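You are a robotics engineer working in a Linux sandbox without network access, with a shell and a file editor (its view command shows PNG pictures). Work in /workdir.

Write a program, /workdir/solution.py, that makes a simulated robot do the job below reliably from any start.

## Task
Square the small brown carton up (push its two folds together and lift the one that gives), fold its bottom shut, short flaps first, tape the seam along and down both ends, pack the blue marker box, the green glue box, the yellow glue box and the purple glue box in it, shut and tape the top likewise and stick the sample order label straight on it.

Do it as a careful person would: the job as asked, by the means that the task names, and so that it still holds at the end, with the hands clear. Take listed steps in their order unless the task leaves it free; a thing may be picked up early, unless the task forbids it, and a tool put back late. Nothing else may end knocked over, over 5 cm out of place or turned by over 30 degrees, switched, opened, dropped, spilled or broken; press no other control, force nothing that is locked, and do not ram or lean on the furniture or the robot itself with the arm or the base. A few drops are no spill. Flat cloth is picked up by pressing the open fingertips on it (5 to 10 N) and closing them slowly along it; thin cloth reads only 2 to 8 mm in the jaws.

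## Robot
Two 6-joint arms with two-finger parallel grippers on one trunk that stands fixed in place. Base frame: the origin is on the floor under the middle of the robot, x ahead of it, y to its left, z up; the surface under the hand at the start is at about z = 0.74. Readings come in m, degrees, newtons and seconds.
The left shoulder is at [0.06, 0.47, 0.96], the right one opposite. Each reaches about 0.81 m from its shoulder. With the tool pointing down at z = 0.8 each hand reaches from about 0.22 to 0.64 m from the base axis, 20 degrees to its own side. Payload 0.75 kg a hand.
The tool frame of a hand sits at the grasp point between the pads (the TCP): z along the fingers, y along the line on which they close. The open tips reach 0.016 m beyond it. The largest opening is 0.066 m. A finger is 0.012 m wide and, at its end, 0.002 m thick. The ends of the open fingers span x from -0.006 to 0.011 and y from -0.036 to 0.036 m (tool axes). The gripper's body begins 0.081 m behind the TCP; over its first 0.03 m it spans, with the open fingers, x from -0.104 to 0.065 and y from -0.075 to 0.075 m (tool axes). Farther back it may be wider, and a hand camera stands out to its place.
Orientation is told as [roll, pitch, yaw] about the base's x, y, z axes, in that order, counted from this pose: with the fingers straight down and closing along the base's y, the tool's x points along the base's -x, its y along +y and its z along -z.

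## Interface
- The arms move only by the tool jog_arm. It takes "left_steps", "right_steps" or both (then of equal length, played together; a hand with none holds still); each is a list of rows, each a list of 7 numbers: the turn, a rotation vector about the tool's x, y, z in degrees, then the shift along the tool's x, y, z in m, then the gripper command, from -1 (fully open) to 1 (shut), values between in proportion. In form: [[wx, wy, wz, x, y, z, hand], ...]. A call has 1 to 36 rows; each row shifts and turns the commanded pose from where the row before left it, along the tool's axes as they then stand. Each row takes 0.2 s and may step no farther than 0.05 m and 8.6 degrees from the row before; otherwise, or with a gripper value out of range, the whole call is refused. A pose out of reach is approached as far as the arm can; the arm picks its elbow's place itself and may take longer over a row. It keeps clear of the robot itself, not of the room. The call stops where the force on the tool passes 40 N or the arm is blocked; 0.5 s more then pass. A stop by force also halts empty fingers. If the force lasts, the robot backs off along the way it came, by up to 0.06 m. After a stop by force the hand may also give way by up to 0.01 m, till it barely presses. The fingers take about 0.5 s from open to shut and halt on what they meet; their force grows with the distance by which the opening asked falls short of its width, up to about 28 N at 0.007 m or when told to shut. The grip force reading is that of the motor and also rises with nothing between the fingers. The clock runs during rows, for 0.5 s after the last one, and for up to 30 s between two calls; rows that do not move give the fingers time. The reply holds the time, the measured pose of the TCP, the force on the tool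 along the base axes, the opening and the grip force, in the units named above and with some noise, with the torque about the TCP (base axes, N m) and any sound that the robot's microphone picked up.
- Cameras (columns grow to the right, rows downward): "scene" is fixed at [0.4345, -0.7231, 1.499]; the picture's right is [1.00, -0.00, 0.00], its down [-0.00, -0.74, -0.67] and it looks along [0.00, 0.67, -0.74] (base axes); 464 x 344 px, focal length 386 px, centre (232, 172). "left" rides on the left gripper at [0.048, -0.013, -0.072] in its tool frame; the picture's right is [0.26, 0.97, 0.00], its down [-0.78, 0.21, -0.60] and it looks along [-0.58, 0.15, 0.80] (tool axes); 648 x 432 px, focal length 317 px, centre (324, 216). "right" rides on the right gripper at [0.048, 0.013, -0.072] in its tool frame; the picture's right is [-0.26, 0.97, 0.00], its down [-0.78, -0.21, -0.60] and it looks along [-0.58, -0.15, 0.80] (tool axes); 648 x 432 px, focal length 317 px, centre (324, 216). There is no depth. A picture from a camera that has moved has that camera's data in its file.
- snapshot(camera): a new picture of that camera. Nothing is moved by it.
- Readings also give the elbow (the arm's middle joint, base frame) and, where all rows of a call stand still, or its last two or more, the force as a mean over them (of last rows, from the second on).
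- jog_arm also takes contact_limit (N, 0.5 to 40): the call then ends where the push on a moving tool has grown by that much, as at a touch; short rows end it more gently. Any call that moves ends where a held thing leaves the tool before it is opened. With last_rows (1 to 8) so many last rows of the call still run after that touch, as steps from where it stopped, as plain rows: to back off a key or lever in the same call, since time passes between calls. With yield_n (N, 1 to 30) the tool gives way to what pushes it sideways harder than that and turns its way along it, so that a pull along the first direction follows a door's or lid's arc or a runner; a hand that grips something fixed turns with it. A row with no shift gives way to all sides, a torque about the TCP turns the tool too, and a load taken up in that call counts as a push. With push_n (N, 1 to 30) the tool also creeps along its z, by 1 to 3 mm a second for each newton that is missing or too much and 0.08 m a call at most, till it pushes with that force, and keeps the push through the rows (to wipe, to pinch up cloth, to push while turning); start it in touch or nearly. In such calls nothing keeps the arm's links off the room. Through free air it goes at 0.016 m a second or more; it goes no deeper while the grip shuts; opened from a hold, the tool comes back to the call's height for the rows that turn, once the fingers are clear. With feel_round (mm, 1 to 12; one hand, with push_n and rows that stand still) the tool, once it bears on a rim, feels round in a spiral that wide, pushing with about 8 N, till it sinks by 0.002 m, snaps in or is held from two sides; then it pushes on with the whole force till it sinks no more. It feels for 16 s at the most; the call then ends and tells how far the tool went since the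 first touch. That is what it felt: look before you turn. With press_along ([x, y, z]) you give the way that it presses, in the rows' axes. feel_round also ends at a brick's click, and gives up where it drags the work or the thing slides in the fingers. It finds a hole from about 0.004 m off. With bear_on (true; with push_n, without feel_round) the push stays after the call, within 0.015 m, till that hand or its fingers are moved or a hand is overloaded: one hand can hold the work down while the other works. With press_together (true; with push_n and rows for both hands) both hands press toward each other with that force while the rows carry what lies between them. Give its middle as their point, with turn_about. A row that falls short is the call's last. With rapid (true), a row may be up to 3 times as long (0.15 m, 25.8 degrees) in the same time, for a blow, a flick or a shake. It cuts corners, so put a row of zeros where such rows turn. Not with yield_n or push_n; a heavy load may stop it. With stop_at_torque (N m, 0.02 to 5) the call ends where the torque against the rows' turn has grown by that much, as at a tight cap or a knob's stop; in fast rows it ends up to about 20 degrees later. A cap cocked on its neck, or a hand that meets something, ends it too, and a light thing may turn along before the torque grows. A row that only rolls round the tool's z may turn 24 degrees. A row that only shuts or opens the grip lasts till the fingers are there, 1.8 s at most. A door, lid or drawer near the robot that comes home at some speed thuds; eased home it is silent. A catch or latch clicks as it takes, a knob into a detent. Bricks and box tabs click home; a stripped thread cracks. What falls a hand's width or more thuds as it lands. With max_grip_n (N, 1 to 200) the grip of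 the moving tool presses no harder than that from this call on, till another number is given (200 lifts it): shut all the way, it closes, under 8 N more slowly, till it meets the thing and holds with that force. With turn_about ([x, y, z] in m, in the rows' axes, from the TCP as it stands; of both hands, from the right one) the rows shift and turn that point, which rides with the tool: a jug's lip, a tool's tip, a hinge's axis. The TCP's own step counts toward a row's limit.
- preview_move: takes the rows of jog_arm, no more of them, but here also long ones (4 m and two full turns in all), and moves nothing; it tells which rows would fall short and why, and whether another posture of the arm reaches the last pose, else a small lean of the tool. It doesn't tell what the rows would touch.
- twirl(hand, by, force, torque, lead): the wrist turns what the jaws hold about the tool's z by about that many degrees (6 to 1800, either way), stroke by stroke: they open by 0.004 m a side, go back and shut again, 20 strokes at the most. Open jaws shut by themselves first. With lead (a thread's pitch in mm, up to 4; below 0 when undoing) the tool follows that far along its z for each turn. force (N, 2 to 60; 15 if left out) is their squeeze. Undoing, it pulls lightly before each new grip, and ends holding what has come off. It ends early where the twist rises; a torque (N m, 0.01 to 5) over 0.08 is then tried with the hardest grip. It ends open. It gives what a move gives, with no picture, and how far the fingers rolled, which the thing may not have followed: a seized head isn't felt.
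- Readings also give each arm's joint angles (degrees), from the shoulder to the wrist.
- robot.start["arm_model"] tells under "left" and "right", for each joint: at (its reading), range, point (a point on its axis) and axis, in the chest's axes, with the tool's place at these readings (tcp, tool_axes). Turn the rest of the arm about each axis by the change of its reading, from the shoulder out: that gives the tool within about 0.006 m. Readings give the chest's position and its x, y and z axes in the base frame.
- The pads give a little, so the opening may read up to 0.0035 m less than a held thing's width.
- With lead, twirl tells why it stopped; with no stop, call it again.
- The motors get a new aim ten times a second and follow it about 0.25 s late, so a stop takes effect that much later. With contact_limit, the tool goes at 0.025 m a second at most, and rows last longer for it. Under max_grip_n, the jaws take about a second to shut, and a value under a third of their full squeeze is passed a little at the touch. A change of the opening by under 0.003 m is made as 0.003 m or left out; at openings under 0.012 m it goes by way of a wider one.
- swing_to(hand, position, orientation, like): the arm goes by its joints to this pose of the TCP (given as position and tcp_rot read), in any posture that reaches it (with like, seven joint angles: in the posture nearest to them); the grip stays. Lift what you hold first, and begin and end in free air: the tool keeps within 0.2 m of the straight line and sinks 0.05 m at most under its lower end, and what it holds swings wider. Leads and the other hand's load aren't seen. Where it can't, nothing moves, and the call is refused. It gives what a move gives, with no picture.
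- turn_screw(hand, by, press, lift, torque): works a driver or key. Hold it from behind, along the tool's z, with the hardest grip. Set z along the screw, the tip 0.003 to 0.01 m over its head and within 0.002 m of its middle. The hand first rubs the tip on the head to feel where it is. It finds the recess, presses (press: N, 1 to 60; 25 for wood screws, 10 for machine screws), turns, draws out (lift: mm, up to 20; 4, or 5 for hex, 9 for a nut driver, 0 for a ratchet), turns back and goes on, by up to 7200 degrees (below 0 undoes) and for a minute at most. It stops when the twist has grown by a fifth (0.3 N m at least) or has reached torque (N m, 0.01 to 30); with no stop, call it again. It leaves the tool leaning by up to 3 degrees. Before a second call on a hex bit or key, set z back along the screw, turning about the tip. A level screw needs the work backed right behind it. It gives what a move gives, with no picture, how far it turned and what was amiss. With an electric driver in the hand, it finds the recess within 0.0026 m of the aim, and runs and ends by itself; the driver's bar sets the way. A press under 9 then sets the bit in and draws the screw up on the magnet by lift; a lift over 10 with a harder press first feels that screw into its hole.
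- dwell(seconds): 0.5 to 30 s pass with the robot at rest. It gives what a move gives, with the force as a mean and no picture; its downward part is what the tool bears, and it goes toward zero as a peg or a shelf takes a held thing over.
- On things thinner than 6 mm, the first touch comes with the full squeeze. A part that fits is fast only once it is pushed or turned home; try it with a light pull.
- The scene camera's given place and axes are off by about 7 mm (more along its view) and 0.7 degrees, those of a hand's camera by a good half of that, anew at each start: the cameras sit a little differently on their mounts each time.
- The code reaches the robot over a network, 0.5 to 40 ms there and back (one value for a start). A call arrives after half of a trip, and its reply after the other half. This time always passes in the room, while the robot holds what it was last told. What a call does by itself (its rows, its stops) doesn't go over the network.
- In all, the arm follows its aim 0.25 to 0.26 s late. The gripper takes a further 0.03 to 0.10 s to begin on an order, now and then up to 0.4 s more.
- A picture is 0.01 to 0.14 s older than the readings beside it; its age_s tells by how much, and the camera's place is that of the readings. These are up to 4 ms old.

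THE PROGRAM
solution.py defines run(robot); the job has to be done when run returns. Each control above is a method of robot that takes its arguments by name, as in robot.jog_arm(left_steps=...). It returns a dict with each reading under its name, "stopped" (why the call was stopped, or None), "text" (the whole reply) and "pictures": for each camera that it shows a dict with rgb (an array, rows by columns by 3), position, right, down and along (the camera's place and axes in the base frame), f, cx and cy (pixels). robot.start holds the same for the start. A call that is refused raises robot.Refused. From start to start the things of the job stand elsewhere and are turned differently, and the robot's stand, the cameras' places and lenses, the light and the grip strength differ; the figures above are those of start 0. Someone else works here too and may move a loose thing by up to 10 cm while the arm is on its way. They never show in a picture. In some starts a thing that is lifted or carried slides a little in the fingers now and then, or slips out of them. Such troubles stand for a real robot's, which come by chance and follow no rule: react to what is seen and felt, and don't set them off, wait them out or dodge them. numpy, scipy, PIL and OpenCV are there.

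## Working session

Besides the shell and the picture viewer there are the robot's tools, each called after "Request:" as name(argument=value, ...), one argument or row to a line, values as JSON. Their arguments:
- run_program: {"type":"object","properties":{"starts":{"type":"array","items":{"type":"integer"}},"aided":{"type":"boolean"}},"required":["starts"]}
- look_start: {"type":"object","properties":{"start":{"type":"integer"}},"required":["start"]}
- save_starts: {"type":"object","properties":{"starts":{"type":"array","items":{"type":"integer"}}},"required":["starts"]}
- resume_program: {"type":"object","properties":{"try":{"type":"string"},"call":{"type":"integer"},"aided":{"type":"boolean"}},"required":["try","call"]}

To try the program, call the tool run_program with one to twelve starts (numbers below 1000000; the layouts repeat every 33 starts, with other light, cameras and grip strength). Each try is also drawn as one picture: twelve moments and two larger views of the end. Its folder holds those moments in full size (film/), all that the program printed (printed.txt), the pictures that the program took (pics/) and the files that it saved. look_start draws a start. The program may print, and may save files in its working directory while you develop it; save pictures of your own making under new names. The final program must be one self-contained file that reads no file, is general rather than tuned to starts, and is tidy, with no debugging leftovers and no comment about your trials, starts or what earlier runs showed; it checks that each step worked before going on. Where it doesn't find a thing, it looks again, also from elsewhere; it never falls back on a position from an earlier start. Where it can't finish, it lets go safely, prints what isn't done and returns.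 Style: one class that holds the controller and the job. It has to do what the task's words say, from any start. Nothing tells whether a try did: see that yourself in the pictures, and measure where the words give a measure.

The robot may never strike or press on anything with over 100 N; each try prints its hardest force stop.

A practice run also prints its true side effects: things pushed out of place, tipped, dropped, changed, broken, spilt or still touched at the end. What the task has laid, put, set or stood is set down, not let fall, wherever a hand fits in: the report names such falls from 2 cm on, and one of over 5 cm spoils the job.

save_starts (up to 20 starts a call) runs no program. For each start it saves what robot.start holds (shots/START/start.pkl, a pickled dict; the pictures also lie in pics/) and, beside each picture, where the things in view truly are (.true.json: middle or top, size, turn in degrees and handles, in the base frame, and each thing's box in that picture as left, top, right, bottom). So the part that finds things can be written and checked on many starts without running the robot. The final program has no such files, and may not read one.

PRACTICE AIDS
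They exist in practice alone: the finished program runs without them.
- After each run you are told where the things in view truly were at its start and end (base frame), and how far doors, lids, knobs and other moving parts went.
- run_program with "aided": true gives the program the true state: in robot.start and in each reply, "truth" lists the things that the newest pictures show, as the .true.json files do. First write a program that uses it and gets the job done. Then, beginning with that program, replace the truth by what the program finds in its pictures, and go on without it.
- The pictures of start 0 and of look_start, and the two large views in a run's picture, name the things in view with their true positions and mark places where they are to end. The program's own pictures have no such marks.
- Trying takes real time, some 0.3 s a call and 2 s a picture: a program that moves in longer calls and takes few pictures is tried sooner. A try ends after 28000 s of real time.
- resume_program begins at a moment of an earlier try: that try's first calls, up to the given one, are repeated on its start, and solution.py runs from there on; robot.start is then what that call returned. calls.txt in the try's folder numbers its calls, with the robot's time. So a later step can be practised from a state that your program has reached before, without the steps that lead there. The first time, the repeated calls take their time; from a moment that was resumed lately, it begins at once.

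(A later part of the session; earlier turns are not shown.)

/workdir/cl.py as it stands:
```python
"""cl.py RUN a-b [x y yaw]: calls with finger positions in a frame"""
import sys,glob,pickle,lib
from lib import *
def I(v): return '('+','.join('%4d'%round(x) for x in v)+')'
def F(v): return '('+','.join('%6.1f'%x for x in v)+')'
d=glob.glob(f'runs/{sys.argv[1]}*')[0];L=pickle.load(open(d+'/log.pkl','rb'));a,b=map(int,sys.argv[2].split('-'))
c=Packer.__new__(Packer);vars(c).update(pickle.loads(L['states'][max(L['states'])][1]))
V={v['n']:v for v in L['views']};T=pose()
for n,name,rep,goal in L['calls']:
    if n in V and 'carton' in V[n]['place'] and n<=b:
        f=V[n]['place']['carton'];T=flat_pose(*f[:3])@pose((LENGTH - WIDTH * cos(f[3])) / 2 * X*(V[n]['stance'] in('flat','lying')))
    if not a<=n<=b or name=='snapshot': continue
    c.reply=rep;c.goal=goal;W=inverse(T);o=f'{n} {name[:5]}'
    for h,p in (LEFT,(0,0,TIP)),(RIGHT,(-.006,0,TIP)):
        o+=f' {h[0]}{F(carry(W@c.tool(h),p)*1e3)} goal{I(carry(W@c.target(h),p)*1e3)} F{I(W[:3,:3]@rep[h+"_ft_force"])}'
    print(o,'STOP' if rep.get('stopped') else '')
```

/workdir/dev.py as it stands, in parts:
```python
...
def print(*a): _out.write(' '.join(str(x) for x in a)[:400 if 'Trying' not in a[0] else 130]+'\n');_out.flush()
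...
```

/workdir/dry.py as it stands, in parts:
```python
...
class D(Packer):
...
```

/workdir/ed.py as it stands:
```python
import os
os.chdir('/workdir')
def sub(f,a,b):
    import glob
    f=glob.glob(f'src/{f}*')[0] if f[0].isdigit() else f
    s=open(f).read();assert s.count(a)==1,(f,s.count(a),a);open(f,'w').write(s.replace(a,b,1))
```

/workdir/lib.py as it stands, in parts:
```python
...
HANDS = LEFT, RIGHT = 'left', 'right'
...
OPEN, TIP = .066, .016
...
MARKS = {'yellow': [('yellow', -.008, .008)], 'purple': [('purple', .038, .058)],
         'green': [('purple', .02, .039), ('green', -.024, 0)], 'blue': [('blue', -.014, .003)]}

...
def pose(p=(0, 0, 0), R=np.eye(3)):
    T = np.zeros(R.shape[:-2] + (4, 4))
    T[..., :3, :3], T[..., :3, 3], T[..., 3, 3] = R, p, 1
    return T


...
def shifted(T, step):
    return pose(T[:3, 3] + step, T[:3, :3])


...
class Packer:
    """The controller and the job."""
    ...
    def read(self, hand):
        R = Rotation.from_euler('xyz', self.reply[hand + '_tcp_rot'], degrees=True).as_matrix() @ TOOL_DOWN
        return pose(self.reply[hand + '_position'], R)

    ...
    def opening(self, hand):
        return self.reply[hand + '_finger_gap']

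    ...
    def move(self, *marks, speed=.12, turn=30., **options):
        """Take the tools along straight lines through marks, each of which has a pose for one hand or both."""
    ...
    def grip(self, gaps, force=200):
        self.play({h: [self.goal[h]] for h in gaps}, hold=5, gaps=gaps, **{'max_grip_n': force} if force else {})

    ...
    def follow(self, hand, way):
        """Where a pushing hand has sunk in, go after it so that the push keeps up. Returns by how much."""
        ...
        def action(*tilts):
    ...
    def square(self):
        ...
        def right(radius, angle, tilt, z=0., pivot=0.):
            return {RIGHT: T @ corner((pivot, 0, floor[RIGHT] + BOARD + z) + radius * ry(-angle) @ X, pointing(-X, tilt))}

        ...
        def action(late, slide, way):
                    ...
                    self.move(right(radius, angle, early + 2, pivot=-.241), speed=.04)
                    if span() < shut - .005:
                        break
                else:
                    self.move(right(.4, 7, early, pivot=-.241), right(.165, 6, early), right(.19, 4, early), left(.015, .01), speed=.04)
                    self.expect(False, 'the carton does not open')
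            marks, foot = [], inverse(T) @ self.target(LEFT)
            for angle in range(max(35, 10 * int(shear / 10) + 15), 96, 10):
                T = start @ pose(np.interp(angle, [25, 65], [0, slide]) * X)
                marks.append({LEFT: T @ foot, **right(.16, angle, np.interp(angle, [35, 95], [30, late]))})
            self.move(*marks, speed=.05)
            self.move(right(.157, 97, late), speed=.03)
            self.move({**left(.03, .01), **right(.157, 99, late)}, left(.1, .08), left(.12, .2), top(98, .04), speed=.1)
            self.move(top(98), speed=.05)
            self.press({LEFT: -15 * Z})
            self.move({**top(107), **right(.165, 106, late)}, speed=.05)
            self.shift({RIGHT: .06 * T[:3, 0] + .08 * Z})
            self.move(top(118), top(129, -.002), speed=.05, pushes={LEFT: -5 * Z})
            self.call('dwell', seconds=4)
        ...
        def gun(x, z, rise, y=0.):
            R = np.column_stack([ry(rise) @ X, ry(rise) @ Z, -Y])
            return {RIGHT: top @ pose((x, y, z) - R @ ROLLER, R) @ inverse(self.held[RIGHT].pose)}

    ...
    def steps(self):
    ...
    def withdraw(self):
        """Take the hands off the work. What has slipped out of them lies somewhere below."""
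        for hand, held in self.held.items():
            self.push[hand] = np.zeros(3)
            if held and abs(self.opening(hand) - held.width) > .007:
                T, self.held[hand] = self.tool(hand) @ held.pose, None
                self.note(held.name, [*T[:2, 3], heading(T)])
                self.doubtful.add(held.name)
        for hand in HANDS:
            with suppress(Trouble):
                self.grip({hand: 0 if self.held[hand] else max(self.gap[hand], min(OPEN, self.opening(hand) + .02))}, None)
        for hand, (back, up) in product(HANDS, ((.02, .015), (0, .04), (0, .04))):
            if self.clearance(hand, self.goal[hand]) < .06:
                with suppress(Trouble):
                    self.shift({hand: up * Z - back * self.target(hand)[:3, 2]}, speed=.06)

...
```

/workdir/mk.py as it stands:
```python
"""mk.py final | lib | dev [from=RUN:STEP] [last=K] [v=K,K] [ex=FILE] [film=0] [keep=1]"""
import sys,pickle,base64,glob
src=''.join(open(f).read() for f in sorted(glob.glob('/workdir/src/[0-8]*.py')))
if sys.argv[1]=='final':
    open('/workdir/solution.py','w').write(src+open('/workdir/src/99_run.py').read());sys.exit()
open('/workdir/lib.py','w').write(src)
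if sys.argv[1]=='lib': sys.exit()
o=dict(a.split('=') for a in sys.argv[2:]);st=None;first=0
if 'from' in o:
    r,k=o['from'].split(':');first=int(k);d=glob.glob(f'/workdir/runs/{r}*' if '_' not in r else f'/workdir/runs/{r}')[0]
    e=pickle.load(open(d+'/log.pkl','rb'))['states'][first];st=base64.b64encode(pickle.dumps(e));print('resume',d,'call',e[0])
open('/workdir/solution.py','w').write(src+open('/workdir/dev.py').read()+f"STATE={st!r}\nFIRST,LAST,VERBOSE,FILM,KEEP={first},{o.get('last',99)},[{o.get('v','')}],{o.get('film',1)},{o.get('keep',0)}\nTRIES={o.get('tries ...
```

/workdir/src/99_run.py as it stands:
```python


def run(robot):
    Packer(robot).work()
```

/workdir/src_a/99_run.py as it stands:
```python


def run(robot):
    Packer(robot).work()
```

```bash
cd /workdir && python3 - <<'E'
from ed import *
sub('50',"""                T = start @ pose(np.interp(angle, [25, 65], [0, slide]) * X)
                marks.append({LEFT: T @ foot, **right(.16, angle, np.interp(angle, [35, 95], [30, late]))})
""","""                T, up = start @ pose(np.interp(angle, [45, 85], [0, slide]) * X), np.interp(angle, [35, 45], [0, .006 * bool(slide)])
                marks.append({LEFT: T @ shifted(foot, up * Z), **right(.16, angle, np.interp(angle, [35, 95], [30, late]))})
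""")
sub('80',"""            with suppress(Trouble):
                self.grip({hand: 0 if self.held[hand] else max(self.gap[hand], min(OPEN, self.opening(hand) + .02))}, None)
""","""            if self.held[hand] or self.gap[hand] or self.opening(hand) > .0015:
                with suppress(Trouble):
                    self.grip({hand: 0 if self.held[hand] else max(self.gap[hand], min(OPEN, self.opening(hand) + .02))}, None)
""")
sub('00',"('purple', .02, .039)","('purple', .02, .041)")
E
python3 mk.py lib; cat > t_sv.py <<'E'
import dry,lib,sys
from dry import *
def f(s):
    c=D(s);out=[]
    P=Packer.perform
    def perform(c,action,variants=((),),hands=HANDS,touching=()):
        def told(*v):
            if not c.rehearsal and getattr(action,'__qualname__','').startswith('Packer.square'): out.append(v)
            return action(*v)
        return P(c,told,variants,hands,touching)
    D.perform=perform
    try:
        for t,st in list(c.steps().items())[:4]:
            c.title=t;st()
            if t=='make room': out.append(np.round(c.place['carton'][:3],2))
    except Trouble as e: out.append(str(e))
    return s,out
if __name__=='__main__':
    from multiprocessing import Pool
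    with Pool(2) as p:
        for o in p.imap(f,range(33)): print(*o,flush=True)
E
time OMP_NUM_THREADS=1 python3 t_sv.py; grep -h "do action" runs/128_*/out.txt | grep -E "\[(28|36), " | sort | uniq -c
```

```text
0 [array([  0.41,  -0.03, -90.  ]), (28, 0, -90)]
1 [array([  0.43,  -0.05, -90.  ]), (28, 0, -90)]
2 [array([  0.39,   0.09, -72.  ]), (28, 0, -90)]
3 [array([   0.41,   -0.05, -100.  ]), (28, 0, -90)]
4 [array([   0.43,    0.01, -100.  ]), (28, 0, -90)]
5 [array([  0.47,   0.05, -72.  ]), (36, 0.03, -90)]
6 [array([   0.37,   -0.01, -100.  ]), (28, 0, -90)]
7 [array([   0.39,    0.07, -100.  ]), (28, 0, -90)]
8 [array([  0.43,  -0.01, -90.  ]), (28, 0, -90)]
9 [array([   0.39,    0.01, -100.  ]), (28, 0, -90)]
10 [array([   0.41,   -0.03, -100.  ]), (28, 0, -90)]
11 [array([  0.39,  -0.03, -90.  ]), (28, 0, -90)]
12 [array([  0.43,  -0.05, -90.  ]), (28, 0, -90)]
13 [array([  0.43,  -0.01, -90.  ]), (28, 0, -90)]
14 [array([   0.41,   -0.05, -100.  ]), (28, 0, -90)]
15 [array([  0.43,  -0.05, -90.  ]), (28, 0, -90)]
16 [array([   0.39,   -0.03, -100.  ]), (28, 0, -90)]
17 [array([  0.43,  -0.05, -90.  ]), (28, 0, -90)]
18 [array([  0.43,  -0.05, -90.  ]), (28, 0, -90)]
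19 [array([  0.49,  -0.01, -90.  ]), (28, 0, -90)]
20 [array([  0.41,   0.15, -80.  ]), (28, 0.06, -90)]
21 [array([   0.43,   -0.05, -100.  ]), (28, 0, -90)]
22 [array([   0.39,    0.07, -100.  ]), (28, 0, -90)]
23 [array([  0.43,  -0.05, -90.  ]), (28, 0, -90)]
24 [array([   0.43,   -0.01, -100.  ]), (28, 0, -90)]
25 [array([  0.41,  -0.05, -90.  ]), (28, 0, -90)]
26 [array([  0.49,  -0.01, -90.  ]), (28, 0, -90)]
27 [array([   0.43,   -0.05, -100.  ]), (28, 0, -90)]
28 [array([  0.41,   0.03, -72.  ]), (28, 0, -90)]
29 [array([   0.41,    0.03, -100.  ]), (28, 0, -90)]
30 [array([   0.43,   -0.03, -100.  ]), (28, 0, -90)]
31 [array([   0.39,   -0.03, -100.  ]), (28, 0, -90)]
32 [array([   0.41,   -0.05, -100.  ]), (28, 0, -90)]
      7   do action [28, 0, -90] [0, 0]
      1   do action [28, 0.06, -90] [0, 0]
      1   do action [28, 9] [0]
real	5m28.215s
user	10m9.524s
sys	0m1.616s
```

```bash
cd /workdir && python3 mk.py dev from=128_start317:2 last=3 v=2 tries=4
```

```text
resume /workdir/runs/128_start317 call 79
```

Request:
resume_program(
  try="128_start317",
  call=79,
  aided=true,
)

```text
start 317: the program ran to its end; ended at 244 s after 72 calls; force stops 0; side effects: none; picture: runs/129_start317/film.png
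truly, at the start (base frame, m): small brown carton middle [0.376, 0.113, 0.742], turned -89.0 degrees; blue marker box middle [0.53, 0.312, 0.76], turned -22.0 degrees; small brown carton inside top [0.331, 0.112, 0.828], turned -89.0 degrees; green glue box middle [0.513, 0.431, 0.761], turned -23.0 degrees; yellow glue box middle [0.481, 0.542, 0.754], turned -37.0 degrees; purple glue box middle [0.292, 0.341, 0.754], turned 33.0 degrees; sample order label middle [0.365, -0.249, 0.815], turned -93.0 degrees; small brown carton back wall middle [0.379, -0.057, 0.752], turned to 178.0 degrees (shut 90.0, open 0.0); small brown carton back bottom flap middle [0.285, -0.059, 0.752], turned to 0.0 degrees (shut 90.0, open 0.0); small brown carton back top flap middle [0.473, -0.055, 0.752], turned to 0.0 degrees (shut 90.0, open 0.0); small brown carton front bottom flap middle [0.282, 0.111, 0.742], turned to 0.0 degrees (shut 90.0, open 0.0); small brown carton left wall middle [0.375, 0.148, 0.749], turned to 2.0 degrees (shut 90.0, open 0.0); small brown carton left bottom flap middle [0.285, 0.146, 0.749], turned to 0.0 degrees (shut 90.0, open 0.0); small brown carton front top flap middle [0.47, 0.115, 0.742], turned to 0.0 degrees (shut 90.0, open 0.0); small brown carton left top flap middle [0.465, 0.15, 0.749], turned to 0.0 degrees (shut 90.0, open 0.0); label feeder middle [0.391, -0.251, 0.777], turned -93.0 degrees
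truly, at the end (base frame, m): small brown carton middle [0.281, 0.001, 0.876], turned -90.0 degrees; blue marker box middle [0.462, 0.64, 0.76], turned 0.0 degrees; small brown carton inside top [0.368, 0.0, 0.921], turned -90.0 degrees; green glue box middle [0.513, 0.431, 0.761], turned -23.0 degrees; yellow glue box middle [0.481, 0.542, 0.754], turned -37.0 degrees; purple glue box middle [0.301, 0.578, 0.754], turned 0.0 degrees; sample order label middle [0.365, -0.249, 0.815], turned -93.0 degrees; small brown carton right bottom flap middle [0.367, -0.122, 0.966], turned to -0.1 degrees (shut 90.0, open 0.0); small brown carton left bottom flap middle [0.369, 0.122, 0.966], turned to -0.5 degrees (shut 90.0, open 0.0); small brown carton front bottom flap middle [0.282, 0.001, 0.97], turned to 0.4 degrees (shut 90.0, open 0.0); small brown carton right wall middle [0.367, -0.122, 0.876], turned to 89.7 degrees (shut 90.0, open 0.0); small brown carton left wall middle [0.369, 0.121, 0.876], turned to 89.7 degrees (shut 90.0, open 0.0); small brown carton back bottom flap middle [0.455, -0.002, 0.97], turned to 0.0 degrees (shut 90.0, open 0.0); small brown carton back wall middle [0.455, -0.002, 0.876], turned to 90.3 degrees (shut 90.0, open 0.0); small brown carton right top flap middle [0.367, -0.122, 0.787], turned to 0.0 degrees (shut 90.0, open 0.0); small brown carton left top flap middle [0.369, 0.121, 0.787], turned to 0.0 degrees (shut 90.0, open 0.0)
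truly, parts that move: small brown carton back wall turns from 90 (shut) to 0 (open) degrees: 178 at the start, 46.5 to 178 on the way, 90.3 at the end; small brown carton back bottom flap turns from 90 (shut) to 0 (open) degrees: 0 at the start, 0 to 0 on the way, 0 at the end; small brown carton back top flap turns from 90 (shut) to 0 (open) degrees: 0 at the start, 0 to 1 on the way, 1 at the end; small brown carton front bottom flap turns from 90 (shut) to 0 (open) degrees: 0 at the start, 0 to 0.4 on the way, 0.4 at the end; small brown carton left wall turns from 90 (shut) to 0 (open) degrees: 2 at the start, 2 to 133.5 on the way, 89.7 at the end; small brown carton left bottom flap turns from 90 (shut) to 0 (open) degrees: 0 at the start, -0.5 to 0.1 on the way, -0.5 at the end; small brown carton front top flap turns from 90 (shut) to 0 (open) degrees: 0 at the start, 0 to 0 on the way, 0 at the end; small brown carton left top flap turns from 90 (shut) to 0 (open) degrees: 0 at the start, 0 to 0 on the way, 0 at the end
```

```bash
cd /workdir && cat runs/129_start317/out.txt | cut -c1-200; python3 - <<'E'
import pickle
for r in ('128_start314','128_start316'):
    print(open(f'/workdir/runs/{r}/out.txt').read().count('Trying'))
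E
awk '/== 15/,/== 18/' runs/128_start316/out.txt | cut -c1-220; cat src/60_tape.py
```

```text
== 2 square the carton up n79 t155
  do action [28, 0.06, -90] [0, 0]
  conf 82 carton (0,-1,0) 118 0
[84]  L(325,352,752) e(2,1,-4) F(-4,1,5) g0| R(461,-94,763) e(1,-3,0) F(-5,-4,3) g66| B(367,210,742) y-72 t0 
[86]  L(325,352,752) e(2,1,-2) F(-5,3,10) g0| R(461,-94,761) e(1,-3,0) F(-5,-2,3) g66| B(367,210,742) y-72 t0 
[88]  R(461,-94,759) e(1,-2,0) F(-4,-4,2) g66| B(367,210,742) y-72 t0 
[90]  R(463,-93,759) e(2,-2,2) F(-4,-4,3) g66| B(367,210,742) y-72 t0 
[92]  L(325,351,752) e(2,0,-2) F(-5,2,9) g0| R(461,-94,760) e(0,-2,0) F(0,-1,-2) g66| B(367,210,742) y-72 t0 
[94]  L(328,344,753) e(3,-1,-4) F(0,1,-4) g0| B(367,210,742) y-72 t0 
[96]  L(330,336,754) e(2,0,-4) F(-1,2,-4) g0| B(368,209,742) y-72 t0 
[98]  L(332,328,755) e(1,1,-3) F(-3,2,2) g0| B(370,201,742) y-72 t0 
[100]  L(334,320,755) e(1,1,-3) F(-3,3,6) g0| B(372,193,742) y-72 t0 
[102]  L(335,319,754) e(2,0,-2) F(-3,5,10) g0| B(372,192,742) y-73 t0 
[104]  R(462,-93,776) e(5,-13,-8) F(2,-9,-3) g66| B(372,192,742) y-73 t0 LW7 
[106]  R(464,-89,800) e(9,-15,-8) F(3,-8,-4) g66| B(372,192,744) y-73 t1 LW12 
[108]  R(463,-80,823) e(10,-13,-4) F(1,-9,-1) g66| B(372,192,742) y-73 t0 LW23 
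[110]  L(350,264,756) e(-2,3,-6) F(-4,5,1) g0| R(430,22,928) e(4,0,14) F(-5,-7,6) g66| B(387,136,744) y-74 t1 LW94 
[112]  R(430,26,928) e(6,-1,17) F(-5,-10,9) g66| B(387,136,744) y-75 t1 LW95 
[114]  L(364,216,966) e(-1,1,-2) F(-5,3,-1) g0| R(426,33,928) e(3,1,18) F(-2,-4,9) g66| B(386,136,742) y-74 t0 LW97 
[116]  L(367,215,933) e(2,-1,5) F(0,1,19) g0| B(386,136,742) y-74 t0 LW96 
[119]  L(359,243,927) e(1,3,5) F(2,0,15) g0| R(417,52,915) e(0,0,1) F(-8,-9,-1) g66| B(386,135,742) y-75 t0 LW106 
[121]  R(436,-7,989) e(2,-1,-5) F(0,0,-3) g66| B(386,135,742) y-75 t0 LW107 
[123]  L(341,297,886) e(0,3,-3) F(5,-4,1) g0| B(396,126,742) y-71 t0 LW134 
[126]  L(373,194,975) e(1,1,-4) F(0,0,-3) g0| B(398,119,742) y-71 t0 LW86 
  see 130 carton  (399,112,-71,86,0,1,0,-2) moved(9,-23,1) err(-1,-1,0) 0.96 373
[132] end B(398,119,742) y-71 t0 LW86 
== 3 stand it on its top n132 t210
  do action [0.05, 20, 0.365, 0] [0, 0]
  conf 137 carton (1,0,1) 87 3
  see 149 carton  (366,0,-90,90,1,2,1,1) moved(1,0,0) err(-2,0,0) 0.93 445
[151] end B(281,1,876) y-90 t90 LW90 
time 243.2 calls 151
3
3
== 15 fold the long top flaps n445 t801
  do action [48] [0, 0]
  conf 448 carton (-1,1,0) 106 0
  see 456 carton  (390,-52,-20,90,51,100,56,100) moved(1,0,0) err(-1,-2,0) 0.96 334
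[458] end B(364,-132,792) y160 t90 BB90 BT52 FT52 LT104 LW88 RT104 
== 16 tape the top n458 t824
  do action [50, 0] [0]
  conf 461 gun (0,-1,1) 271 28
  conf 463 gun (1,-1,1) 232 76
  do show_gun [20] [0]
  inspect 470 (4,0,-5,0,-1,2) 0.73 180 true roller(2,-1,2) centre(2,-2,-4)
  do stroke [20] [0, 0]
  conf 474 carton (-1,0,0) 87 0
    483 heard: rip
[486] follow 8 R(506,-80,1010) e(-6,5,2) F(12,3,-4) g22| roller(134,14,-44) model(116,5,-32) B(362,-132,793) y160 t90 BT91 FT91 LT104 LW88 RB90 RT104 
    487 heard: rip
    490 heard: rip
    491 heard: rip
    493 heard: snap
    496 heard: rip, rip, snap
Trying to tape the top: the tape has torn on the seam
  see 508 carton NOT (390,-52,-20,90,90,100,90,100) moved(0,0,0) err(79,-23,-6) 0.64 74 0.56 85 upright 11
  see 510 carton  (308,-31,-13,90,79,100,79,100) moved(-82,20,6) err(-3,-3,1) 0.98 274 0.54 164 upright 3
  do action [50, 0, 0] [0]
  see 520 gun  (645,-439,-7) moved(19,0,-1) err(-4,4,-1) 0.79 123 0.78 124 upright 5
  do action [78, 58] [0, 0]
  conf 525 carton (0,0,1) 115 0
  see 534 carton  (384,-56,-20,90,83,99,84,100) moved(-2,-1,0) err(-1,-2,1) 0.99 363
  do action [50, 0] [0]
  conf 538 gun (1,-2,1) 267 31
  conf 541 gun (1,-1,2) 219 81
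  do show_gun [20] [0]
  inspect 550 (-4,0,1,1,-2,2) 0.77 171 true roller(1,-2,-3) centre(1,-3,-2)
  do stroke [20] [0, 0]
  conf 554 carton (1,0,-1) 82 2
    563 heard: rip
    564 heard: rip
[566] follow 5 R(500,-97,1011) e(-5,3,2) F(11,3,-3) g22| roller(136,6,-40) model(119,3,-32) B(357,-136,792) y159 t90 BT90 FT90 LT104 LW88 RT104 
    567 heard: rip
    570 heard: rip
    572 heard: rip, rip
    577 heard: rip, rip, rip, rip
    581 heard: rip
[582] follow 0 R(96,50,930) e(1,2,-2) F(-7,2,-2) g22| roller(-133,3,-32) model(-136,1,-15) B(358,-137,792) y159 t90 BT91 FT91 LT104 LW88 RT104 
    583 heard: rip, snap, rip
    585 heard: snap
  see 589 carton  (385,-58,-20,91,87,99,91,100) moved(1,-2,0) err(-1,-3,1) 0.99 198
[591] end B(358,-137,792) y159 t90 BB90 BT91 FT90 LT104 LW88 RT104 
== 17 put the gun back n591 t1085
  do action [50, 0, 0] [0]
  see 601 gun  (639,-435,-7) moved(12,4,-1) err(-3,4,-1) 0.79 123 0.79 125 upright 5
[603] end B(358,-137,792) y159 t90 
== 18 stick the label on n603 t1108

    # ---- The tape

    def take_gun(self):
        """Take the gun by its handle, at a slant at which the butt comes to rest on the hand."""
        def action(slant, turn):
            def at(z):
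                return {RIGHT: shifted(resting('gun', self.place['gun']) @ gun_grasp(slant, turn), z * Z)}

            self.gap[RIGHT] = .05
            self.reach(at(.07))
            self.confirm('gun', RIGHT)
            self.move(at(.04))
            self.settle(RIGHT)
            self.confirm('gun', RIGHT)
            self.probe(at(0))
            self.settle(RIGHT)
            self.grip({RIGHT: 0})
            self.expect(abs(self.opening(RIGHT) - .023) < .006, 'the gun is not in the fingers')
            self.hold_gun(inverse(gun_grasp(54)), bulk=False)
            del self.world['gun']
            self.move(at(.08 + .2 * sin(54 - slant)), speed=.05)
            self.hold_gun(self.held[RIGHT].pose)

        if not self.held[RIGHT]:
            self.perform(action, product(SLANTS, (0, 9, -9)), [RIGHT], ['gun', 'table'])

    def hold_gun(self, T, bulk=True):
        """Note how the gun sits in the hand. On its way up from its place or down to it, its bulk is known to fit."""
        points = np.vstack([beads(solid) for solid in gun_solids(T)]) if bulk else carry(T, [(.02, 0, 0)])
        self.held[RIGHT] = SimpleNamespace(name='gun', pose=T, points=points, width=.024, mass=.4, tip=carry(T, ROLLER))

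    def show_gun(self, yaw):
        """Hold the gun up before both cameras, to see where its roller is."""
        T, self.gap[LEFT] = flat_pose(.43, -.15, yaw, 1.08), OPEN
        self.reach({RIGHT: T @ inverse(self.held[RIGHT].pose)})
        self.travel({LEFT: self.vantage(LEFT, carry(T, .05 * X), T[:3, :3] @ (0, .24, .17))})
        self.expect(self.inspect(RIGHT, HANDS, .008, 2, 2), 'the gun is not to be made out in the hand')

    def return_gun(self):
        """Lay the gun down where it was at the start."""
        def action(slant, farther, turn):
            figures = self.home['gun'] + (farther, 0, turn)
            low = resting('gun', figures) @ gun_grasp(slant)
            self.reach({RIGHT: shifted(low, (.09 + .2 * sin(54 - slant)) * Z)})
            self.hold_gun(self.held[RIGHT].pose, bulk=False)
            self.move({RIGHT: shifted(low, (.02 + .2 * sin(54 - slant)) * Z)})
            self.move({RIGHT: low}, speed=.03)
            self.held[RIGHT] = None
            self.note('gun', figures)
            self.require(lambda: not (farther or turn) or self.nearness('gun', ['table']) > .004, 'the gun would touch something')
            self.grip({RIGHT: .05})
            self.shift({RIGHT: .07 * Z})

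        if self.held[RIGHT] or norm((self.place['gun'] - self.home['gun']) * [1, 1, .002]) > .042:
            self.take_gun()
            self.park(LEFT)
            self.perform(action, product(SLANTS, (0, .015, .025), (0, 9, -9)), [RIGHT], ['gun', 'table'])
            self.watch('gun', [RIGHT])

    def stroke(self, lower):
        """Roll the tape up the far end, along the seam and down the near end, while the left hand holds the flaps.
        The lower the handle is at the near end, the less the push twists the gun in the fingers."""
        def gun(x, z, rise, y=0.):
            R = np.column_stack([ry(rise) @ X, ry(rise) @ Z, -Y])
            return {RIGHT: top @ pose((x, y, z) - R @ ROLLER, R) @ inverse(self.held[RIGHT].pose)}

        def over(z, x=-.06, y=0.):
            return {LEFT: top @ tips(np.array([x, y, z]), pointing(X, 30))}

        def beside(z, y=.06):
            return {LEFT: top @ corner(np.array([.04, y, z]), pointing(-Y, 40))}

        top, self.gap[LEFT] = self.rim() @ pose(.002 * Z), OPEN
        along, force = top[:3, 0], min(9 + self.tries, 13)
        self.reach({**over(.15), **gun(.165, -.015, 78)})
        self.confirm('carton')
        self.move(over(.06))
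        self.move(over(.004), speed=.05)
        self.press({LEFT: -18 * Z})
        self.foresee(self.stance, self.place['carton'], 90, 100)
        self.move(gun(.15, -.034, 80), speed=.08)
        self.settle(RIGHT)
        self.heard = ''
        self.move(gun(.135, -.034, 80), speed=.03)
        self.press({RIGHT: 4 * Z - force * along})
        self.move(gun(.135 - self.follow(RIGHT, -along), -.004, 76), speed=.03)
        self.move(gun(.135, .012, 74), gun(.131, .022, 72), speed=.03, pushes={RIGHT: 4 * Z})
        self.listen('rip', 'the tape does not take on the far end')
        self.settle(RIGHT, tolerance=.003)
        self.move(gun(.11, .022, 72), speed=.03, pushes={RIGHT: -2 * along})
        self.move(gun(.108, .012, 72), speed=.02, pushes={RIGHT: -9 * Z - 2 * along})
        self.move(gun(.055, .012, 72), speed=.04)
        self.press({RIGHT: -11 * Z})
        self.move(over(.02, -.075), pushes={LEFT: 0 * Z})
        self.move(over(.04, -.09, .1), beside(.04, .1), beside(.02))
        self.move(beside(.002), speed=.04, pushes={LEFT: -15 * Z})
        self.move(gun(-.06, .012, 60), gun(-.12, .012, 50), speed=.05, pushes={RIGHT: -9 * Z - along})
        self.move(gun(-.143, .01, 45 - .7 * lower), speed=.03, pushes={RIGHT: -2 * along})
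        self.settle(RIGHT, tolerance=.003)
        self.expect('snap' not in self.heard, 'the tape has torn on the seam')
        self.listen('rip', 'the tape does not run along the seam')
        self.move(gun(-.143, -.008, 42 - lower), speed=.03, pushes={RIGHT: -3 * Z})
        self.move(gun(-.135, -.01, 40 - lower), speed=.02, pushes={RIGHT: force * along - 3 * Z})
        self.move(gun(-.135 + self.follow(RIGHT, along), -.03, 38 - lower), speed=.03)
        self.listen('rip', 'the tape does not take on the near end')
        self.move(gun(-.16, -.026, 45 - lower), speed=.04, pushes={RIGHT: 0 * Z})
        self.move(gun(-.175, .01, 55), gun(-.19, .05, 55, -.06), speed=.04)
        for _ in range(2):
            if not self.rehearsal and 'snap' not in self.heard:
                self.shift({RIGHT: .04 * (Z - Y)}, speed=.04)
        self.listen('snap', 'the tape has not come off the gun')
        self.move(beside(.06), pushes={LEFT: 0 * Z})

    def tape(self):
        self.park(LEFT)
        self.take_gun()
        self.perform(self.show_gun, [(20,), (0,), (40,)], [RIGHT])
        self.perform(self.stroke, [(20,), (14,), (8,), (0,)], touching=['carton'])
        self.watch('carton')
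        self.expect(self.place['carton'][[4, 6]].min() > 75, 'the tape does not hold the flaps')
```

```bash
cd /workdir && python3 cl.py 128_start316 474-500 | cut -c1-260; grep -h "follow" runs/128_*/out.txt runs/127_*/out.txt runs/122_*/out.txt | cut -c1-130
```

```text
475 jog_a l( -60.8,   0.6, 166.6) goal( -60,   0, 165) F(   0,  -2,   1) r( 160.3,  24.8, 277.1) goal( 159,  24, 278) F(  -4,  -5,  -5) 
476 jog_a l( -58.0,  -3.0, 120.5) goal( -60,   0, 109) F(   0,  -1,   8) r( 160.7,  25.1, 277.4) goal( 159,  24, 278) F(  -5,  -5,  -4) 
477 jog_a l( -59.2,  -1.7, 110.2) goal( -60,   0, 109) F(   7,  -6,  18) r( 160.9,  25.3, 277.5) goal( 159,  24, 278) F(  -4,  -5,  -5) 
478 jog_a l( -59.1,  -1.7, 110.2) goal( -60,   0, 109) F(   6,  -7,  18) r( 150.4,  25.5, 257.3) goal( 151,  24, 259) F(   2,   2,  -3) 
479 jog_a l( -59.1,  -1.6, 110.2) goal( -60,   0, 109) F(   5,  -6,  17) r( 151.1,  23.0, 249.0) goal( 151,  24, 259) F(   6,   8,  -3) 
480 jog_a l( -59.1,  -1.6, 110.2) goal( -60,   0, 109) F(   6,  -7,  15) r( 150.3,  23.2, 257.2) goal( 151,  24, 259) F(   3,   3,  -6) 
481 jog_a l( -59.2,  -1.6, 110.2) goal( -60,   0, 109) F(   6,  -6,  16) r( 149.9,  24.2, 258.0) goal( 151,  24, 259) F(   1,   1,  -7) 
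482 jog_a l( -59.3,  -1.7, 110.2) goal( -60,   0, 109) F(   6,  -7,  17) r( 134.2,  24.1, 256.7) goal( 136,  24, 259) F(   6,   8,  -3) 
483 jog_a l( -59.9,  -2.0, 110.4) goal( -60,   0, 109) F(   3,  -4,  17) r( 127.3,  27.5, 259.3) goal( 136,  24, 259) F(   8,   6,  -3) 
484 jog_a l( -60.3,  -2.1, 110.4) goal( -60,   0, 109) F(   2,  -3,  17) r( 123.9,  26.7, 260.3) goal( 131,  24, 259) F(  10,   6,  -4) 
485 jog_a l( -60.4,  -2.1, 110.4) goal( -60,   0, 109) F(   2,  -3,  17) r( 120.8,  26.6, 260.8) goal( 128,  24, 259) F(  10,   7,  -4) 
487 jog_a l( -61.4,  -2.4, 110.2) goal( -60,   0, 109) F(   0,  -3,  18) r( 107.1,  25.5, 284.1) goal( 115,  24, 288) F(   7,   2,  -8) 
488 jog_a l( -61.3,  -2.2, 110.3) goal( -60,   0, 109) F(   4,  -5,  16) r( 106.0,  25.8, 313.8) goal( 105,  24, 313) F(   5,   7,  -2) 
489 jog_a l( -61.2,  -2.2, 110.4) goal( -60,   0, 109) F(   5,  -4,  16) r(  86.7,  23.9, 312.6) goal(  84,  24, 313) F(   6,   6,  -2) 
490 jog_a l( -60.1,  -1.4, 110.4) goal( -60,   0, 109) F(   3,  -4,  16) r(  85.1,  20.8, 302.6) goal(  82,  24, 303) F(   7,   6,   2) 
491 jog_a l( -67.7,  -4.2, 109.6) goal( -60,   0, 109) F(  -9,  -1,  24) r(  55.3,  15.6, 294.9) goal(  29,  24, 303) F(  18,   8,  -3) 
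492 jog_a l( -68.1,  -4.3, 109.6) goal( -60,   0, 109) F(  -6,  -1,  22) r(  54.6,  14.4, 294.3) goal(  29,  24, 303) F(  15,   7,  -2) 
493 jog_a l( -75.8,  -0.7, 119.6) goal( -75,   0, 125) F(   4,  -6,  -1) r(  26.8,  23.1, 290.2) goal(  29,  24, 303) F(   3,   5,  -4) 
494 jog_a l(  42.1,  66.8, 124.5) goal(  40,  65, 121) F(  -7,   3,   2) r(  25.9,  22.4, 289.9) goal(  29,  24, 303) F(   1,   3,  -3) 
495 jog_a l(  39.1,  66.7, 110.6) goal(  40,  65, 103) F( -10,   8,  21) r(  25.8,  22.2, 289.9) goal(  29,  24, 303) F(   2,   4,  -4) 
496 jog_a l(  37.9,  64.1, 110.7) goal(  40,  65, 103) F(  -6,   5,  20) r(-214.9,  24.7, 278.7) goal(-214,  24, 280) F(   3,  -5,   2) 
497 jog_a l(  37.9,  64.0, 110.7) goal(  40,  65, 103) F(  -5,   6,  20) r(-289.3,  24.1, 241.3) goal(-285,  24, 239) F(   4,  -5,  -2) 
498 jog_a l(  37.9,  64.0, 110.7) goal(  40,  65, 103) F(  -6,   4,  19) r(-287.5,  24.0, 240.5) goal(-285,  24, 239) F(  -1,   1,   2) 
499 jog_a l(  37.9,  64.0, 110.7) goal(  40,  65, 103) F(  -6,   4,  19) r(-283.9,  22.9, 238.4) goal(-285,  24, 239) F(  -2,   2,   2) 
500 jog_a l(  38.6,  63.3, 110.8) goal(  40,  65, 103) F(  -5,   5,  10) r(-283.5,  22.8, 238.3) goal(-285,  24, 239) F(  -2,   2,   2) 
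[220] follow 6 R(486,-80,1096) e(-5,4,2) F(13,4,-1) g22| roller(137,16,-37) model(117,5,-32) B(339,-123,877) y-20 t90 BB91 FB91 LB
[236] follow 0 R(86,64,1016) e(3,-1,-2) F(-6,2,-2) g22| roller(-133,10,-29) model(-132,-2,-12) B(339,-127,876) y-20 t90 BB91 FB91 
[477] follow 4 R(507,-88,1009) e(-4,6,0) F(12,4,-4) g22| roller(135,2,-37) model(119,6,-34) B(362,-134,792) y160 t90 BT91 FT91 LT1
[494] follow 0 R(104,54,929) e(3,-1,-4) F(-6,3,-2) g22| roller(-136,-10,-28) model(-133,-4,-15) B(362,-134,792) y160 t90 BT91 FT90
[225] follow 0 R(491,-80,1093) e(-4,2,-1) F(8,-1,-6) g22| roller(130,-6,-35) model(126,1,-35) B(329,-130,876) y-19 t90 BB91 FB91 L
[240] follow 0 R(81,50,1013) e(4,-2,-4) F(-6,3,-1) g22| roller(-141,-11,-24) model(-130,-5,-13) B(329,-134,876) y-18 t90 BB91 FB91
[475] follow 0 R(510,-93,1004) e(-4,3,-6) F(10,1,-6) g22| roller(127,-8,-39) model(125,1,-40) B(346,-140,792) y159 t90 BT91 FT91 L
[490] follow 0 R(102,55,929) e(1,-2,-4) F(-6,3,-1) g22| roller(-145,-13,-22) model(-133,-4,-15) B(347,-140,792) y159 t90 BT91 FT90
[210] follow 0 R(492,-81,1094) e(-5,4,1) F(13,4,-2) g22| roller(137,3,-35) model(123,3,-33) B(340,-125,877) y-19 t90 BB91 FB91 LB1
[225] follow 0 R(86,58,1015) e(4,-2,-3) F(-7,3,-1) g22| roller(-134,-6,-24) model(-130,-4,-13) B(340,-128,876) y-19 t90 BB91 FB91 
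[527] follow 0 R(512,-92,1004) e(-4,4,-3) F(11,4,-4) g22| roller(135,1,-39) model(125,2,-37) B(360,-136,792) y160 t90 BT91 FT91 LT
[542] follow 0 R(106,57,929) e(2,-2,-4) F(-7,3,-1) g23| roller(-135,-6,-24) model(-134,-3,-15) B(361,-136,792) y160 t90 BT91 FT90 
[223] follow 0 R(492,-86,1095) e(-3,1,0) F(9,0,-5) g22| roller(131,-2,-36) model(128,0,-34) B(332,-125,876) y-19 t90 BB91 FB91 LB1
[240] follow 0 R(84,59,1015) e(5,-1,-4) F(-6,3,-2) g22| roller(-140,-4,-23) model(-130,-2,-14) B(333,-130,876) y-19 t90 BB91 FB91 
[480] follow 0 R(512,-93,1000) e(-3,4,-7) F(7,-1,-6) g22| roller(128,-1,-48) model(126,1,-41) B(352,-136,792) y160 t90 BT91 FT91 L
[498] follow 0 R(102,54,929) e(0,-1,-4) F(-8,3,-1) g22| roller(-143,-4,-28) model(-136,-3,-15) B(353,-137,792) y160 t90 BT91 FT91 
[193] follow 2 R(496,-86,1096) e(-5,3,2) F(13,4,-1) g22| roller(136,1,-34) model(122,4,-32) B(342,-126,877) y-20 t89 BB91 FB91 LB1
[208] follow 0 R(88,57,1014) e(1,-1,-4) F(-6,2,-3) g22| roller(-137,-7,-27) model(-135,-3,-15) B(342,-130,876) y-20 t90 BB91 FB91 
[486] follow 8 R(506,-80,1010) e(-6,5,2) F(12,3,-4) g22| roller(134,14,-44) model(116,5,-32) B(362,-132,793) y160 t90 BT91 FT91 LT
[566] follow 5 R(500,-97,1011) e(-5,3,2) F(11,3,-3) g22| roller(136,6,-40) model(119,3,-32) B(357,-136,792) y159 t90 BT90 FT90 LT1
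[582] follow 0 R(96,50,930) e(1,2,-2) F(-7,2,-2) g22| roller(-133,3,-32) model(-136,1,-15) B(358,-137,792) y159 t90 BT91 FT91 LT10
[204] follow 0 R(494,-83,1097) e(-4,4,3) F(13,2,-4) g22| roller(138,4,-33) model(127,4,-31) B(342,-129,876) y-18 t90 BB91 FB91 LB1
[220] follow 0 R(84,50,1013) e(5,-1,-5) F(-7,3,0) g22| roller(-134,-4,-24) model(-131,-3,-16) B(342,-131,876) y-18 t90 BB91 FB91 L
[478] follow 0 R(514,-94,1002) e(-3,3,-6) F(10,1,-6) g22| roller(134,-3,-42) model(126,2,-40) B(361,-137,792) y160 t90 BT91 FT91 L
[494] follow 0 R(103,50,928) e(0,-2,-5) F(-6,3,-1) g22| roller(-137,-7,-22) model(-135,-4,-16) B(362,-138,792) y160 t90 BT91 FT91 
[186] follow 0 R(493,-84,1095) e(-3,4,-1) F(4,-2,-7) g22| roller(139,0,-36) model(127,2,-35) B(338,-131,876) y-19 t90 BB91 FB91 LB
[202] follow 0 R(79,51,1014) e(3,-2,-5) F(-5,0,-2) g22| roller(-135,-6,-26) model(-132,-5,-16) B(336,-134,876) y-19 t90 BB91 FB91 
[440] follow 0 R(508,-96,1001) e(-4,3,-5) F(11,1,-5) g22| roller(136,-4,-41) model(126,2,-39) B(355,-140,792) y159 t90 BT91 FT91 L
[456] follow 0 R(103,46,927) e(3,-3,-4) F(-8,3,-1) g22| roller(-136,-4,-27) model(-131,-5,-15) B(355,-140,792) y159 t90 BT91 FT91 
[215] follow 0 R(494,-83,1093) e(-3,2,0) F(11,3,-3) g22| roller(139,-5,-36) model(127,3,-34) B(341,-126,877) y-18 t90 BB91 FB91 LB
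[230] follow 0 R(82,54,1013) e(2,-1,-5) F(-7,1,-2) g22| roller(-134,-10,-22) model(-133,-2,-15) B(340,-129,876) y-18 t90 BB91 FB91
[600] follow 0 R(513,-91,1005) e(-3,5,-6) F(10,1,-5) g22| roller(137,-1,-43) model(125,2,-40) B(361,-135,792) y159 t90 BT91 FT91 L
[615] follow 0 R(103,59,932) e(1,-2,-2) F(-7,2,-2) g22| roller(-137,-3,-23) model(-135,-3,-14) B(362,-135,792) y159 t90 BT91 FT90 
[267] follow 0 R(489,-81,1094) e(-3,2,2) F(11,2,-3) g22| roller(140,4,-35) model(128,3,-32) B(338,-128,876) y-18 t90 BB91 FB91 LB1
[283] follow 0 R(79,52,1014) e(3,-3,-3) F(-7,4,-1) g22| roller(-132,-5,-25) model(-132,-4,-14) B(337,-131,876) y-18 t90 BB91 FB91 
[513] follow 0 R(511,-91,1003) e(-4,4,-4) F(10,1,-5) g22| roller(136,-1,-41) model(125,2,-38) B(359,-138,792) y160 t90 BT91 FT90 L
[530] follow 0 R(102,53,930) e(2,-1,-2) F(-7,3,-1) g22| roller(-134,-4,-20) model(-134,-2,-13) B(359,-138,792) y160 t90 BT91 FT91 
```

```bash
cd /workdir && python3 - <<'E'
from ed import *
sub('60',"""        self.move(gun(.135 - self.follow(RIGHT, -along), -.004, 76), speed=.03)
        self.move(gun(.135, .012, 74), gun(.131, .022, 72), speed=.03, pushes={RIGHT: 4 * Z})
""","""        lag = self.follow(RIGHT, -along)
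        self.move(gun(.135 - lag, -.004, 76), speed=.03)
        self.move(gun(.135, .012, 74), gun(.131, .022 + lag / 2, 72), speed=.03, pushes={RIGHT: 4 * Z})
""")
sub('60',"""        self.move(gun(.11, .022, 72), speed=.03, pushes={RIGHT: -2 * along})
        self.move(gun(.108, .012, 72), speed=.02""","""        self.move(gun(.11 - 1.3 * lag, .022 + lag / 2, 72), speed=.03, pushes={RIGHT: -2 * along})
        self.move(gun(.108 - 1.3 * lag, .012, 72), speed=.02""")
E
python3 mk.py dev from=128_start316:16 last=16 v=16 tries=3
```

```text
resume /workdir/runs/128_start316 call 458
```

Request:
resume_program(
  try="128_start316",
  call=458,
  aided=true,
)

```text
start 316: the program ran to its end; ended at 926 s after 78 calls; force stops 0; side effects: sample gun is still touched; picture: runs/130_start316/film.png
truly, at the start (base frame, m): small brown carton middle [0.497, 0.063, 0.742], turned -90.0 degrees; blue marker box middle [0.605, 0.361, 0.76], turned -74.0 degrees; small brown carton inside top [0.452, 0.063, 0.828], turned -90.0 degrees; green glue box middle [0.489, 0.497, 0.761], turned 82.0 degrees; yellow glue box middle [0.521, 0.241, 0.754], turned 3.0 degrees; purple glue box middle [0.461, 0.324, 0.754], turned -174.0 degrees; sample order label middle [0.69, -0.281, 0.815], turned -75.0 degrees; small brown carton back bottom flap middle [0.404, -0.107, 0.752], turned to 0.0 degrees (shut 90.0, open 0.0); small brown carton front bottom flap middle [0.403, 0.063, 0.742], turned to 0.0 degrees (shut 90.0, open 0.0); small brown carton left bottom flap middle [0.407, 0.098, 0.749], turned to 0.0 degrees (shut 90.0, open 0.0); small brown carton right bottom flap middle [0.408, -0.142, 0.745], turned to -0.0 degrees (shut 90.0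, open 0.0); small brown carton back wall middle [0.498, -0.107, 0.752], turned to 178.0 degrees (shut 90.0, open 0.0); small brown carton left wall middle [0.497, 0.098, 0.749], turned to 2.0 degrees (shut 90.0, open 0.0); small brown carton right wall middle [0.498, -0.142, 0.745], turned to 2.0 degrees (shut 90.0, open 0.0); small brown carton left top flap middle [0.586, 0.099, 0.749], turned to 0.0 degrees (shut 90.0, open 0.0); small brown carton back top flap middle [0.591, -0.106, 0.752], turned to 0.0 degrees (shut 90.0, open 0.0)
truly, at the end (base frame, m): small brown carton middle [0.366, -0.134, 0.792], turned 161.0 degrees; sample order label middle [0.69, -0.281, 0.815], turned -75.0 degrees; blue tape gun middle [0.362, -0.402, 1.078], turned 160.0 degrees; small brown carton back top flap middle [0.403, -0.009, 0.843], turned to 90.6 degrees (shut 90.0, open 0.0); small brown carton right top flap middle [0.317, -0.023, 0.829], turned to 103.9 degrees (shut 90.0, open 0.0); small brown carton back wall middle [0.418, 0.032, 0.792], turned to 92.2 degrees (shut 90.0, open 0.0); small brown carton right wall middle [0.277, -0.011, 0.792], turned to 87.8 degrees (shut 90.0, open 0.0); small brown carton front top flap middle [0.38, -0.093, 0.843], turned to 90.6 degrees (shut 90.0, open 0.0); small brown carton left top flap middle [0.467, -0.079, 0.829], turned to 103.9 degrees (shut 90.0, open 0.0); small brown carton back bottom flap middle [0.403, -0.009, 0.742], turned to 90.1 degrees (shut 90.0, open 0.0); small brown carton left wall middle [0.507, -0.091, 0.792], turned to 87.8 degrees (shut 90.0, open 0.0)
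truly, parts that move: small brown carton back bottom flap turns from 90 (shut) to 0 (open) degrees: 0 at the start, 0 to 90.6 on the way, 90.1 at the end; small brown carton front bottom flap turns from 90 (shut) to 0 (open) degrees: 0 at the start, 0 to 90.6 on the way, 90.2 at the end; small brown carton left bottom flap turns from 90 (shut) to 0 (open) degrees: 0 at the start, -0.8 to 172 on the way, 89.9 at the end; small brown carton right bottom flap turns from 90 (shut) to 0 (open) degrees: -0 at the start, -0.9 to 172 on the way, 90 at the end; small brown carton back wall turns from 90 (shut) to 0 (open) degrees: 178 at the start, 45 to 178 on the way, 92.2 at the end; small brown carton left wall turns from 90 (shut) to 0 (open) degrees: 2 at the start, 2 to 135 on the way, 87.8 at the end; small brown carton right wall turns from 90 (shut) to 0 (open) degrees: 2 at the start, 2 to 135 on the way, 87.8 at the end; small brown carton left top flap turns from 90 (shut) to 0 (open) degrees: 0 at the start, -42.9 to 172 on the way, 103.9 at the end
```

```bash
cd /workdir && cat runs/130_start316/out.txt | cut -c1-200
```

```text
== 16 tape the top n458 t824
  do action [50, 0] [0]
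  conf 461 gun (0,-1,1) 227 67
[463]  R(579,-449,805) e(0,0,-1) F(-4,0,2) g50| B(364,-132,792) y160 t90 FB90 FT52 LB90 LT104 LW88 
  conf 464 gun (1,-2,1) 224 44
[466]  R(580,-451,766) e(0,1,0) F(-4,0,4) g50| B(364,-132,792) y160 t90 FB90 FT52 LB90 LT104 LW88 
[469]  R(579,-452,852) e(-2,-1,-8) F(0,0,-7) g22| roller(513,-299,3) model(511,-298,-6) B(364,-132,792) y160 t90 FB90 FT52 LB90 LT104 LW88 
  do show_gun [20] [0]
  inspect 473 (3,0,-4,0,0,1) 0.73 185 true roller(1,-3,1) centre(1,-3,-3)
  do stroke [20] [0, 0]
  conf 477 carton (-1,0,0) 89 0
[479]  L(325,-29,921) e(-1,0,2) F(0,-1,2) g66| B(364,-132,792) y160 t90 BT52 FT52 LT104 RT104 
[481]  L(326,-32,875) e(1,-3,12) F(1,0,9) g66| B(364,-132,792) y160 t90 BT80 FT78 LT104 RT104 
[484]  R(532,-93,1006) e(-1,2,-3) F(1,1,-1) g22| roller(155,9,-47) model(148,0,-37) B(363,-132,792) y160 t90 BT91 FT91 LT104 LW88 RT104 
[489]  R(518,-89,1005) e(0,1,-3) F(8,5,-3) g22| roller(140,5,-47) model(133,0,-37) B(363,-132,792) y160 t90 BT91 FT91 LT104 LW88 RT104 
    490 heard: rip
[492]  R(511,-83,1009) e(-5,6,0) F(13,3,-4) g22| roller(134,12,-44) model(119,5,-34) B(363,-132,793) y160 t90 BT91 FT91 LT104 LW88 RT104 
[494]  R(508,-82,1009) e(-5,6,1) F(12,3,-3) g22| roller(135,14,-44) model(116,5,-33) B(362,-132,793) y160 t90 BT91 FT91 LT104 LW88 RT104 
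[495] follow 6 R(508,-82,1009) e(-5,6,1) F(12,3,-3) g22| roller(135,14,-44) model(116,5,-33) B(362,-132,793) y160 t90 BT91 FT91 LT104 LW88 RT104 
    496 heard: rip
[497]  R(494,-77,1037) e(-6,6,-1) F(7,1,-5) g22| roller(135,14,-16) model(115,5,-6) B(362,-132,793) y160 t90 BT91 FT91 LT104 LW88 RT104 
[499]  R(490,-78,1066) e(1,1,0) F(6,6,-3) g22| roller(143,12,15) model(131,3,25) B(362,-132,793) y160 t90 BT91 FT91 LT104 LW88 RT104 
[501]  R(460,-66,1063) e(-2,4,-2) F(6,5,-1) g22| roller(108,13,12) model(97,3,22) B(362,-132,792) y160 t90 BT91 FT91 LT104 LW88 RT104 
    502 heard: rip
[503]  R(457,-68,1062) e(-3,1,10) F(4,4,11) g22| roller(108,12,12) model(96,4,22) B(362,-132,792) y160 t90 BT91 FT91 LT104 LW88 RT104 
    504 heard: rip
[505]  R(416,-54,1062) e(-1,0,10) F(6,3,8) g22| roller(67,9,11) model(56,2,22) B(362,-132,792) y160 t90 BT91 FT91 LT104 LW88 RT104 
[508]  L(311,-25,874) e(0,-2,-5) F(2,-8,-1) g66| B(362,-132,792) y160 t90 BT91 FT91 LT104 LW88 RT104 
[510]  L(451,5,875) e(-2,0,1) F(-6,5,0) g66| B(362,-132,792) y160 t90 BT91 FT91 LT104 LW88 RT104 
[512]  L(450,7,863) e(-2,1,8) F(-3,8,21) g66| B(362,-132,792) y160 t90 BT91 FT91 LT104 LW88 RT104 
    513 heard: rip, rip, rip, rip, rip
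[514]  R(185,30,1028) e(-1,1,0) F(2,-5,4) g22| roller(-98,7,11) model(-120,1,13) B(362,-132,792) y160 t90 BT91 FT91 LT104 LW88 RT104 
[516]  R(112,54,982) e(-5,0,-2) F(1,-5,-4) g22| roller(-134,5,3) model(-149,-1,6) B(362,-132,792) y160 t90 BT91 FT91 LT104 LW88 RT104 
    519 heard: rip
[520]  R(96,60,939) e(-3,0,-3) F(0,-4,-3) g22| roller(-136,8,-22) model(-149,-1,-15) B(363,-133,792) y160 t90 BT91 FT91 LT104 LW88 RT104 
    521 heard: rip
[522]  R(103,56,931) e(0,-2,-2) F(-10,3,-1) g23| roller(-133,7,-35) model(-136,-3,-15) B(366,-135,792) y160 t90 BT91 FT91 LT104 LW88 RT104 
[523] follow 0 R(103,56,931) e(0,-2,-2) F(-10,3,-1) g23| roller(-133,7,-35) model(-136,-3,-15) B(366,-135,792) y160 t90 BT91 FT91 LT104 LW88 RT104 
    524 heard: rip, snap, rip
[525]  R(99,58,904) e(-1,-1,-3) F(-5,-4,-2) g23| roller(-132,8,-54) model(-137,-2,-35) B(367,-135,792) y160 t90 BT91 FT91 LT104 LW88 RT104 
[527]  R(89,63,925) e(0,0,-6) F(0,0,-8) g23| roller(-157,6,-50) model(-158,-2,-30) B(367,-135,792) y160 t90 BT91 FT91 LT104 LW88 RT104 
    528 heard: snap
[529]  R(113,-9,1071) e(0,0,-3) F(0,6,-4) g22| roller(-186,-51,34) model(-190,-61,47) B(367,-135,792) y160 t90 BT91 FT91 LT104 LW88 RT104 
[531]  L(451,5,911) e(-2,-1,-2) F(5,-5,-1) g66| B(366,-134,792) y161 t90 BT91 FT91 LT104 LW88 RT104 
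  see 534 carton  (391,-54,-19,91,86,100,86,100) moved(1,-2,1) err(-1,-3,0) 0.99 208
[536] end B(366,-134,792) y161 t90 BB90 BT91 FT91 LT104 LW88 RT104 
time 925.7 calls 536
```

```bash
cd /workdir && python3 mk.py dev tries=8 && cat sm.sh
```

```text
#!/bin/bash
# sm.sh RUN : troubles, insides and sounds of each start
for d in runs/$1_*; do echo "--- $d $(tail -1 $d/out.txt)"; grep -E "Trying|STOP|SHORT|Not done|Error|inside|do stroke|tight" $d/out.txt | cut -c1-${2:-120}; done
```

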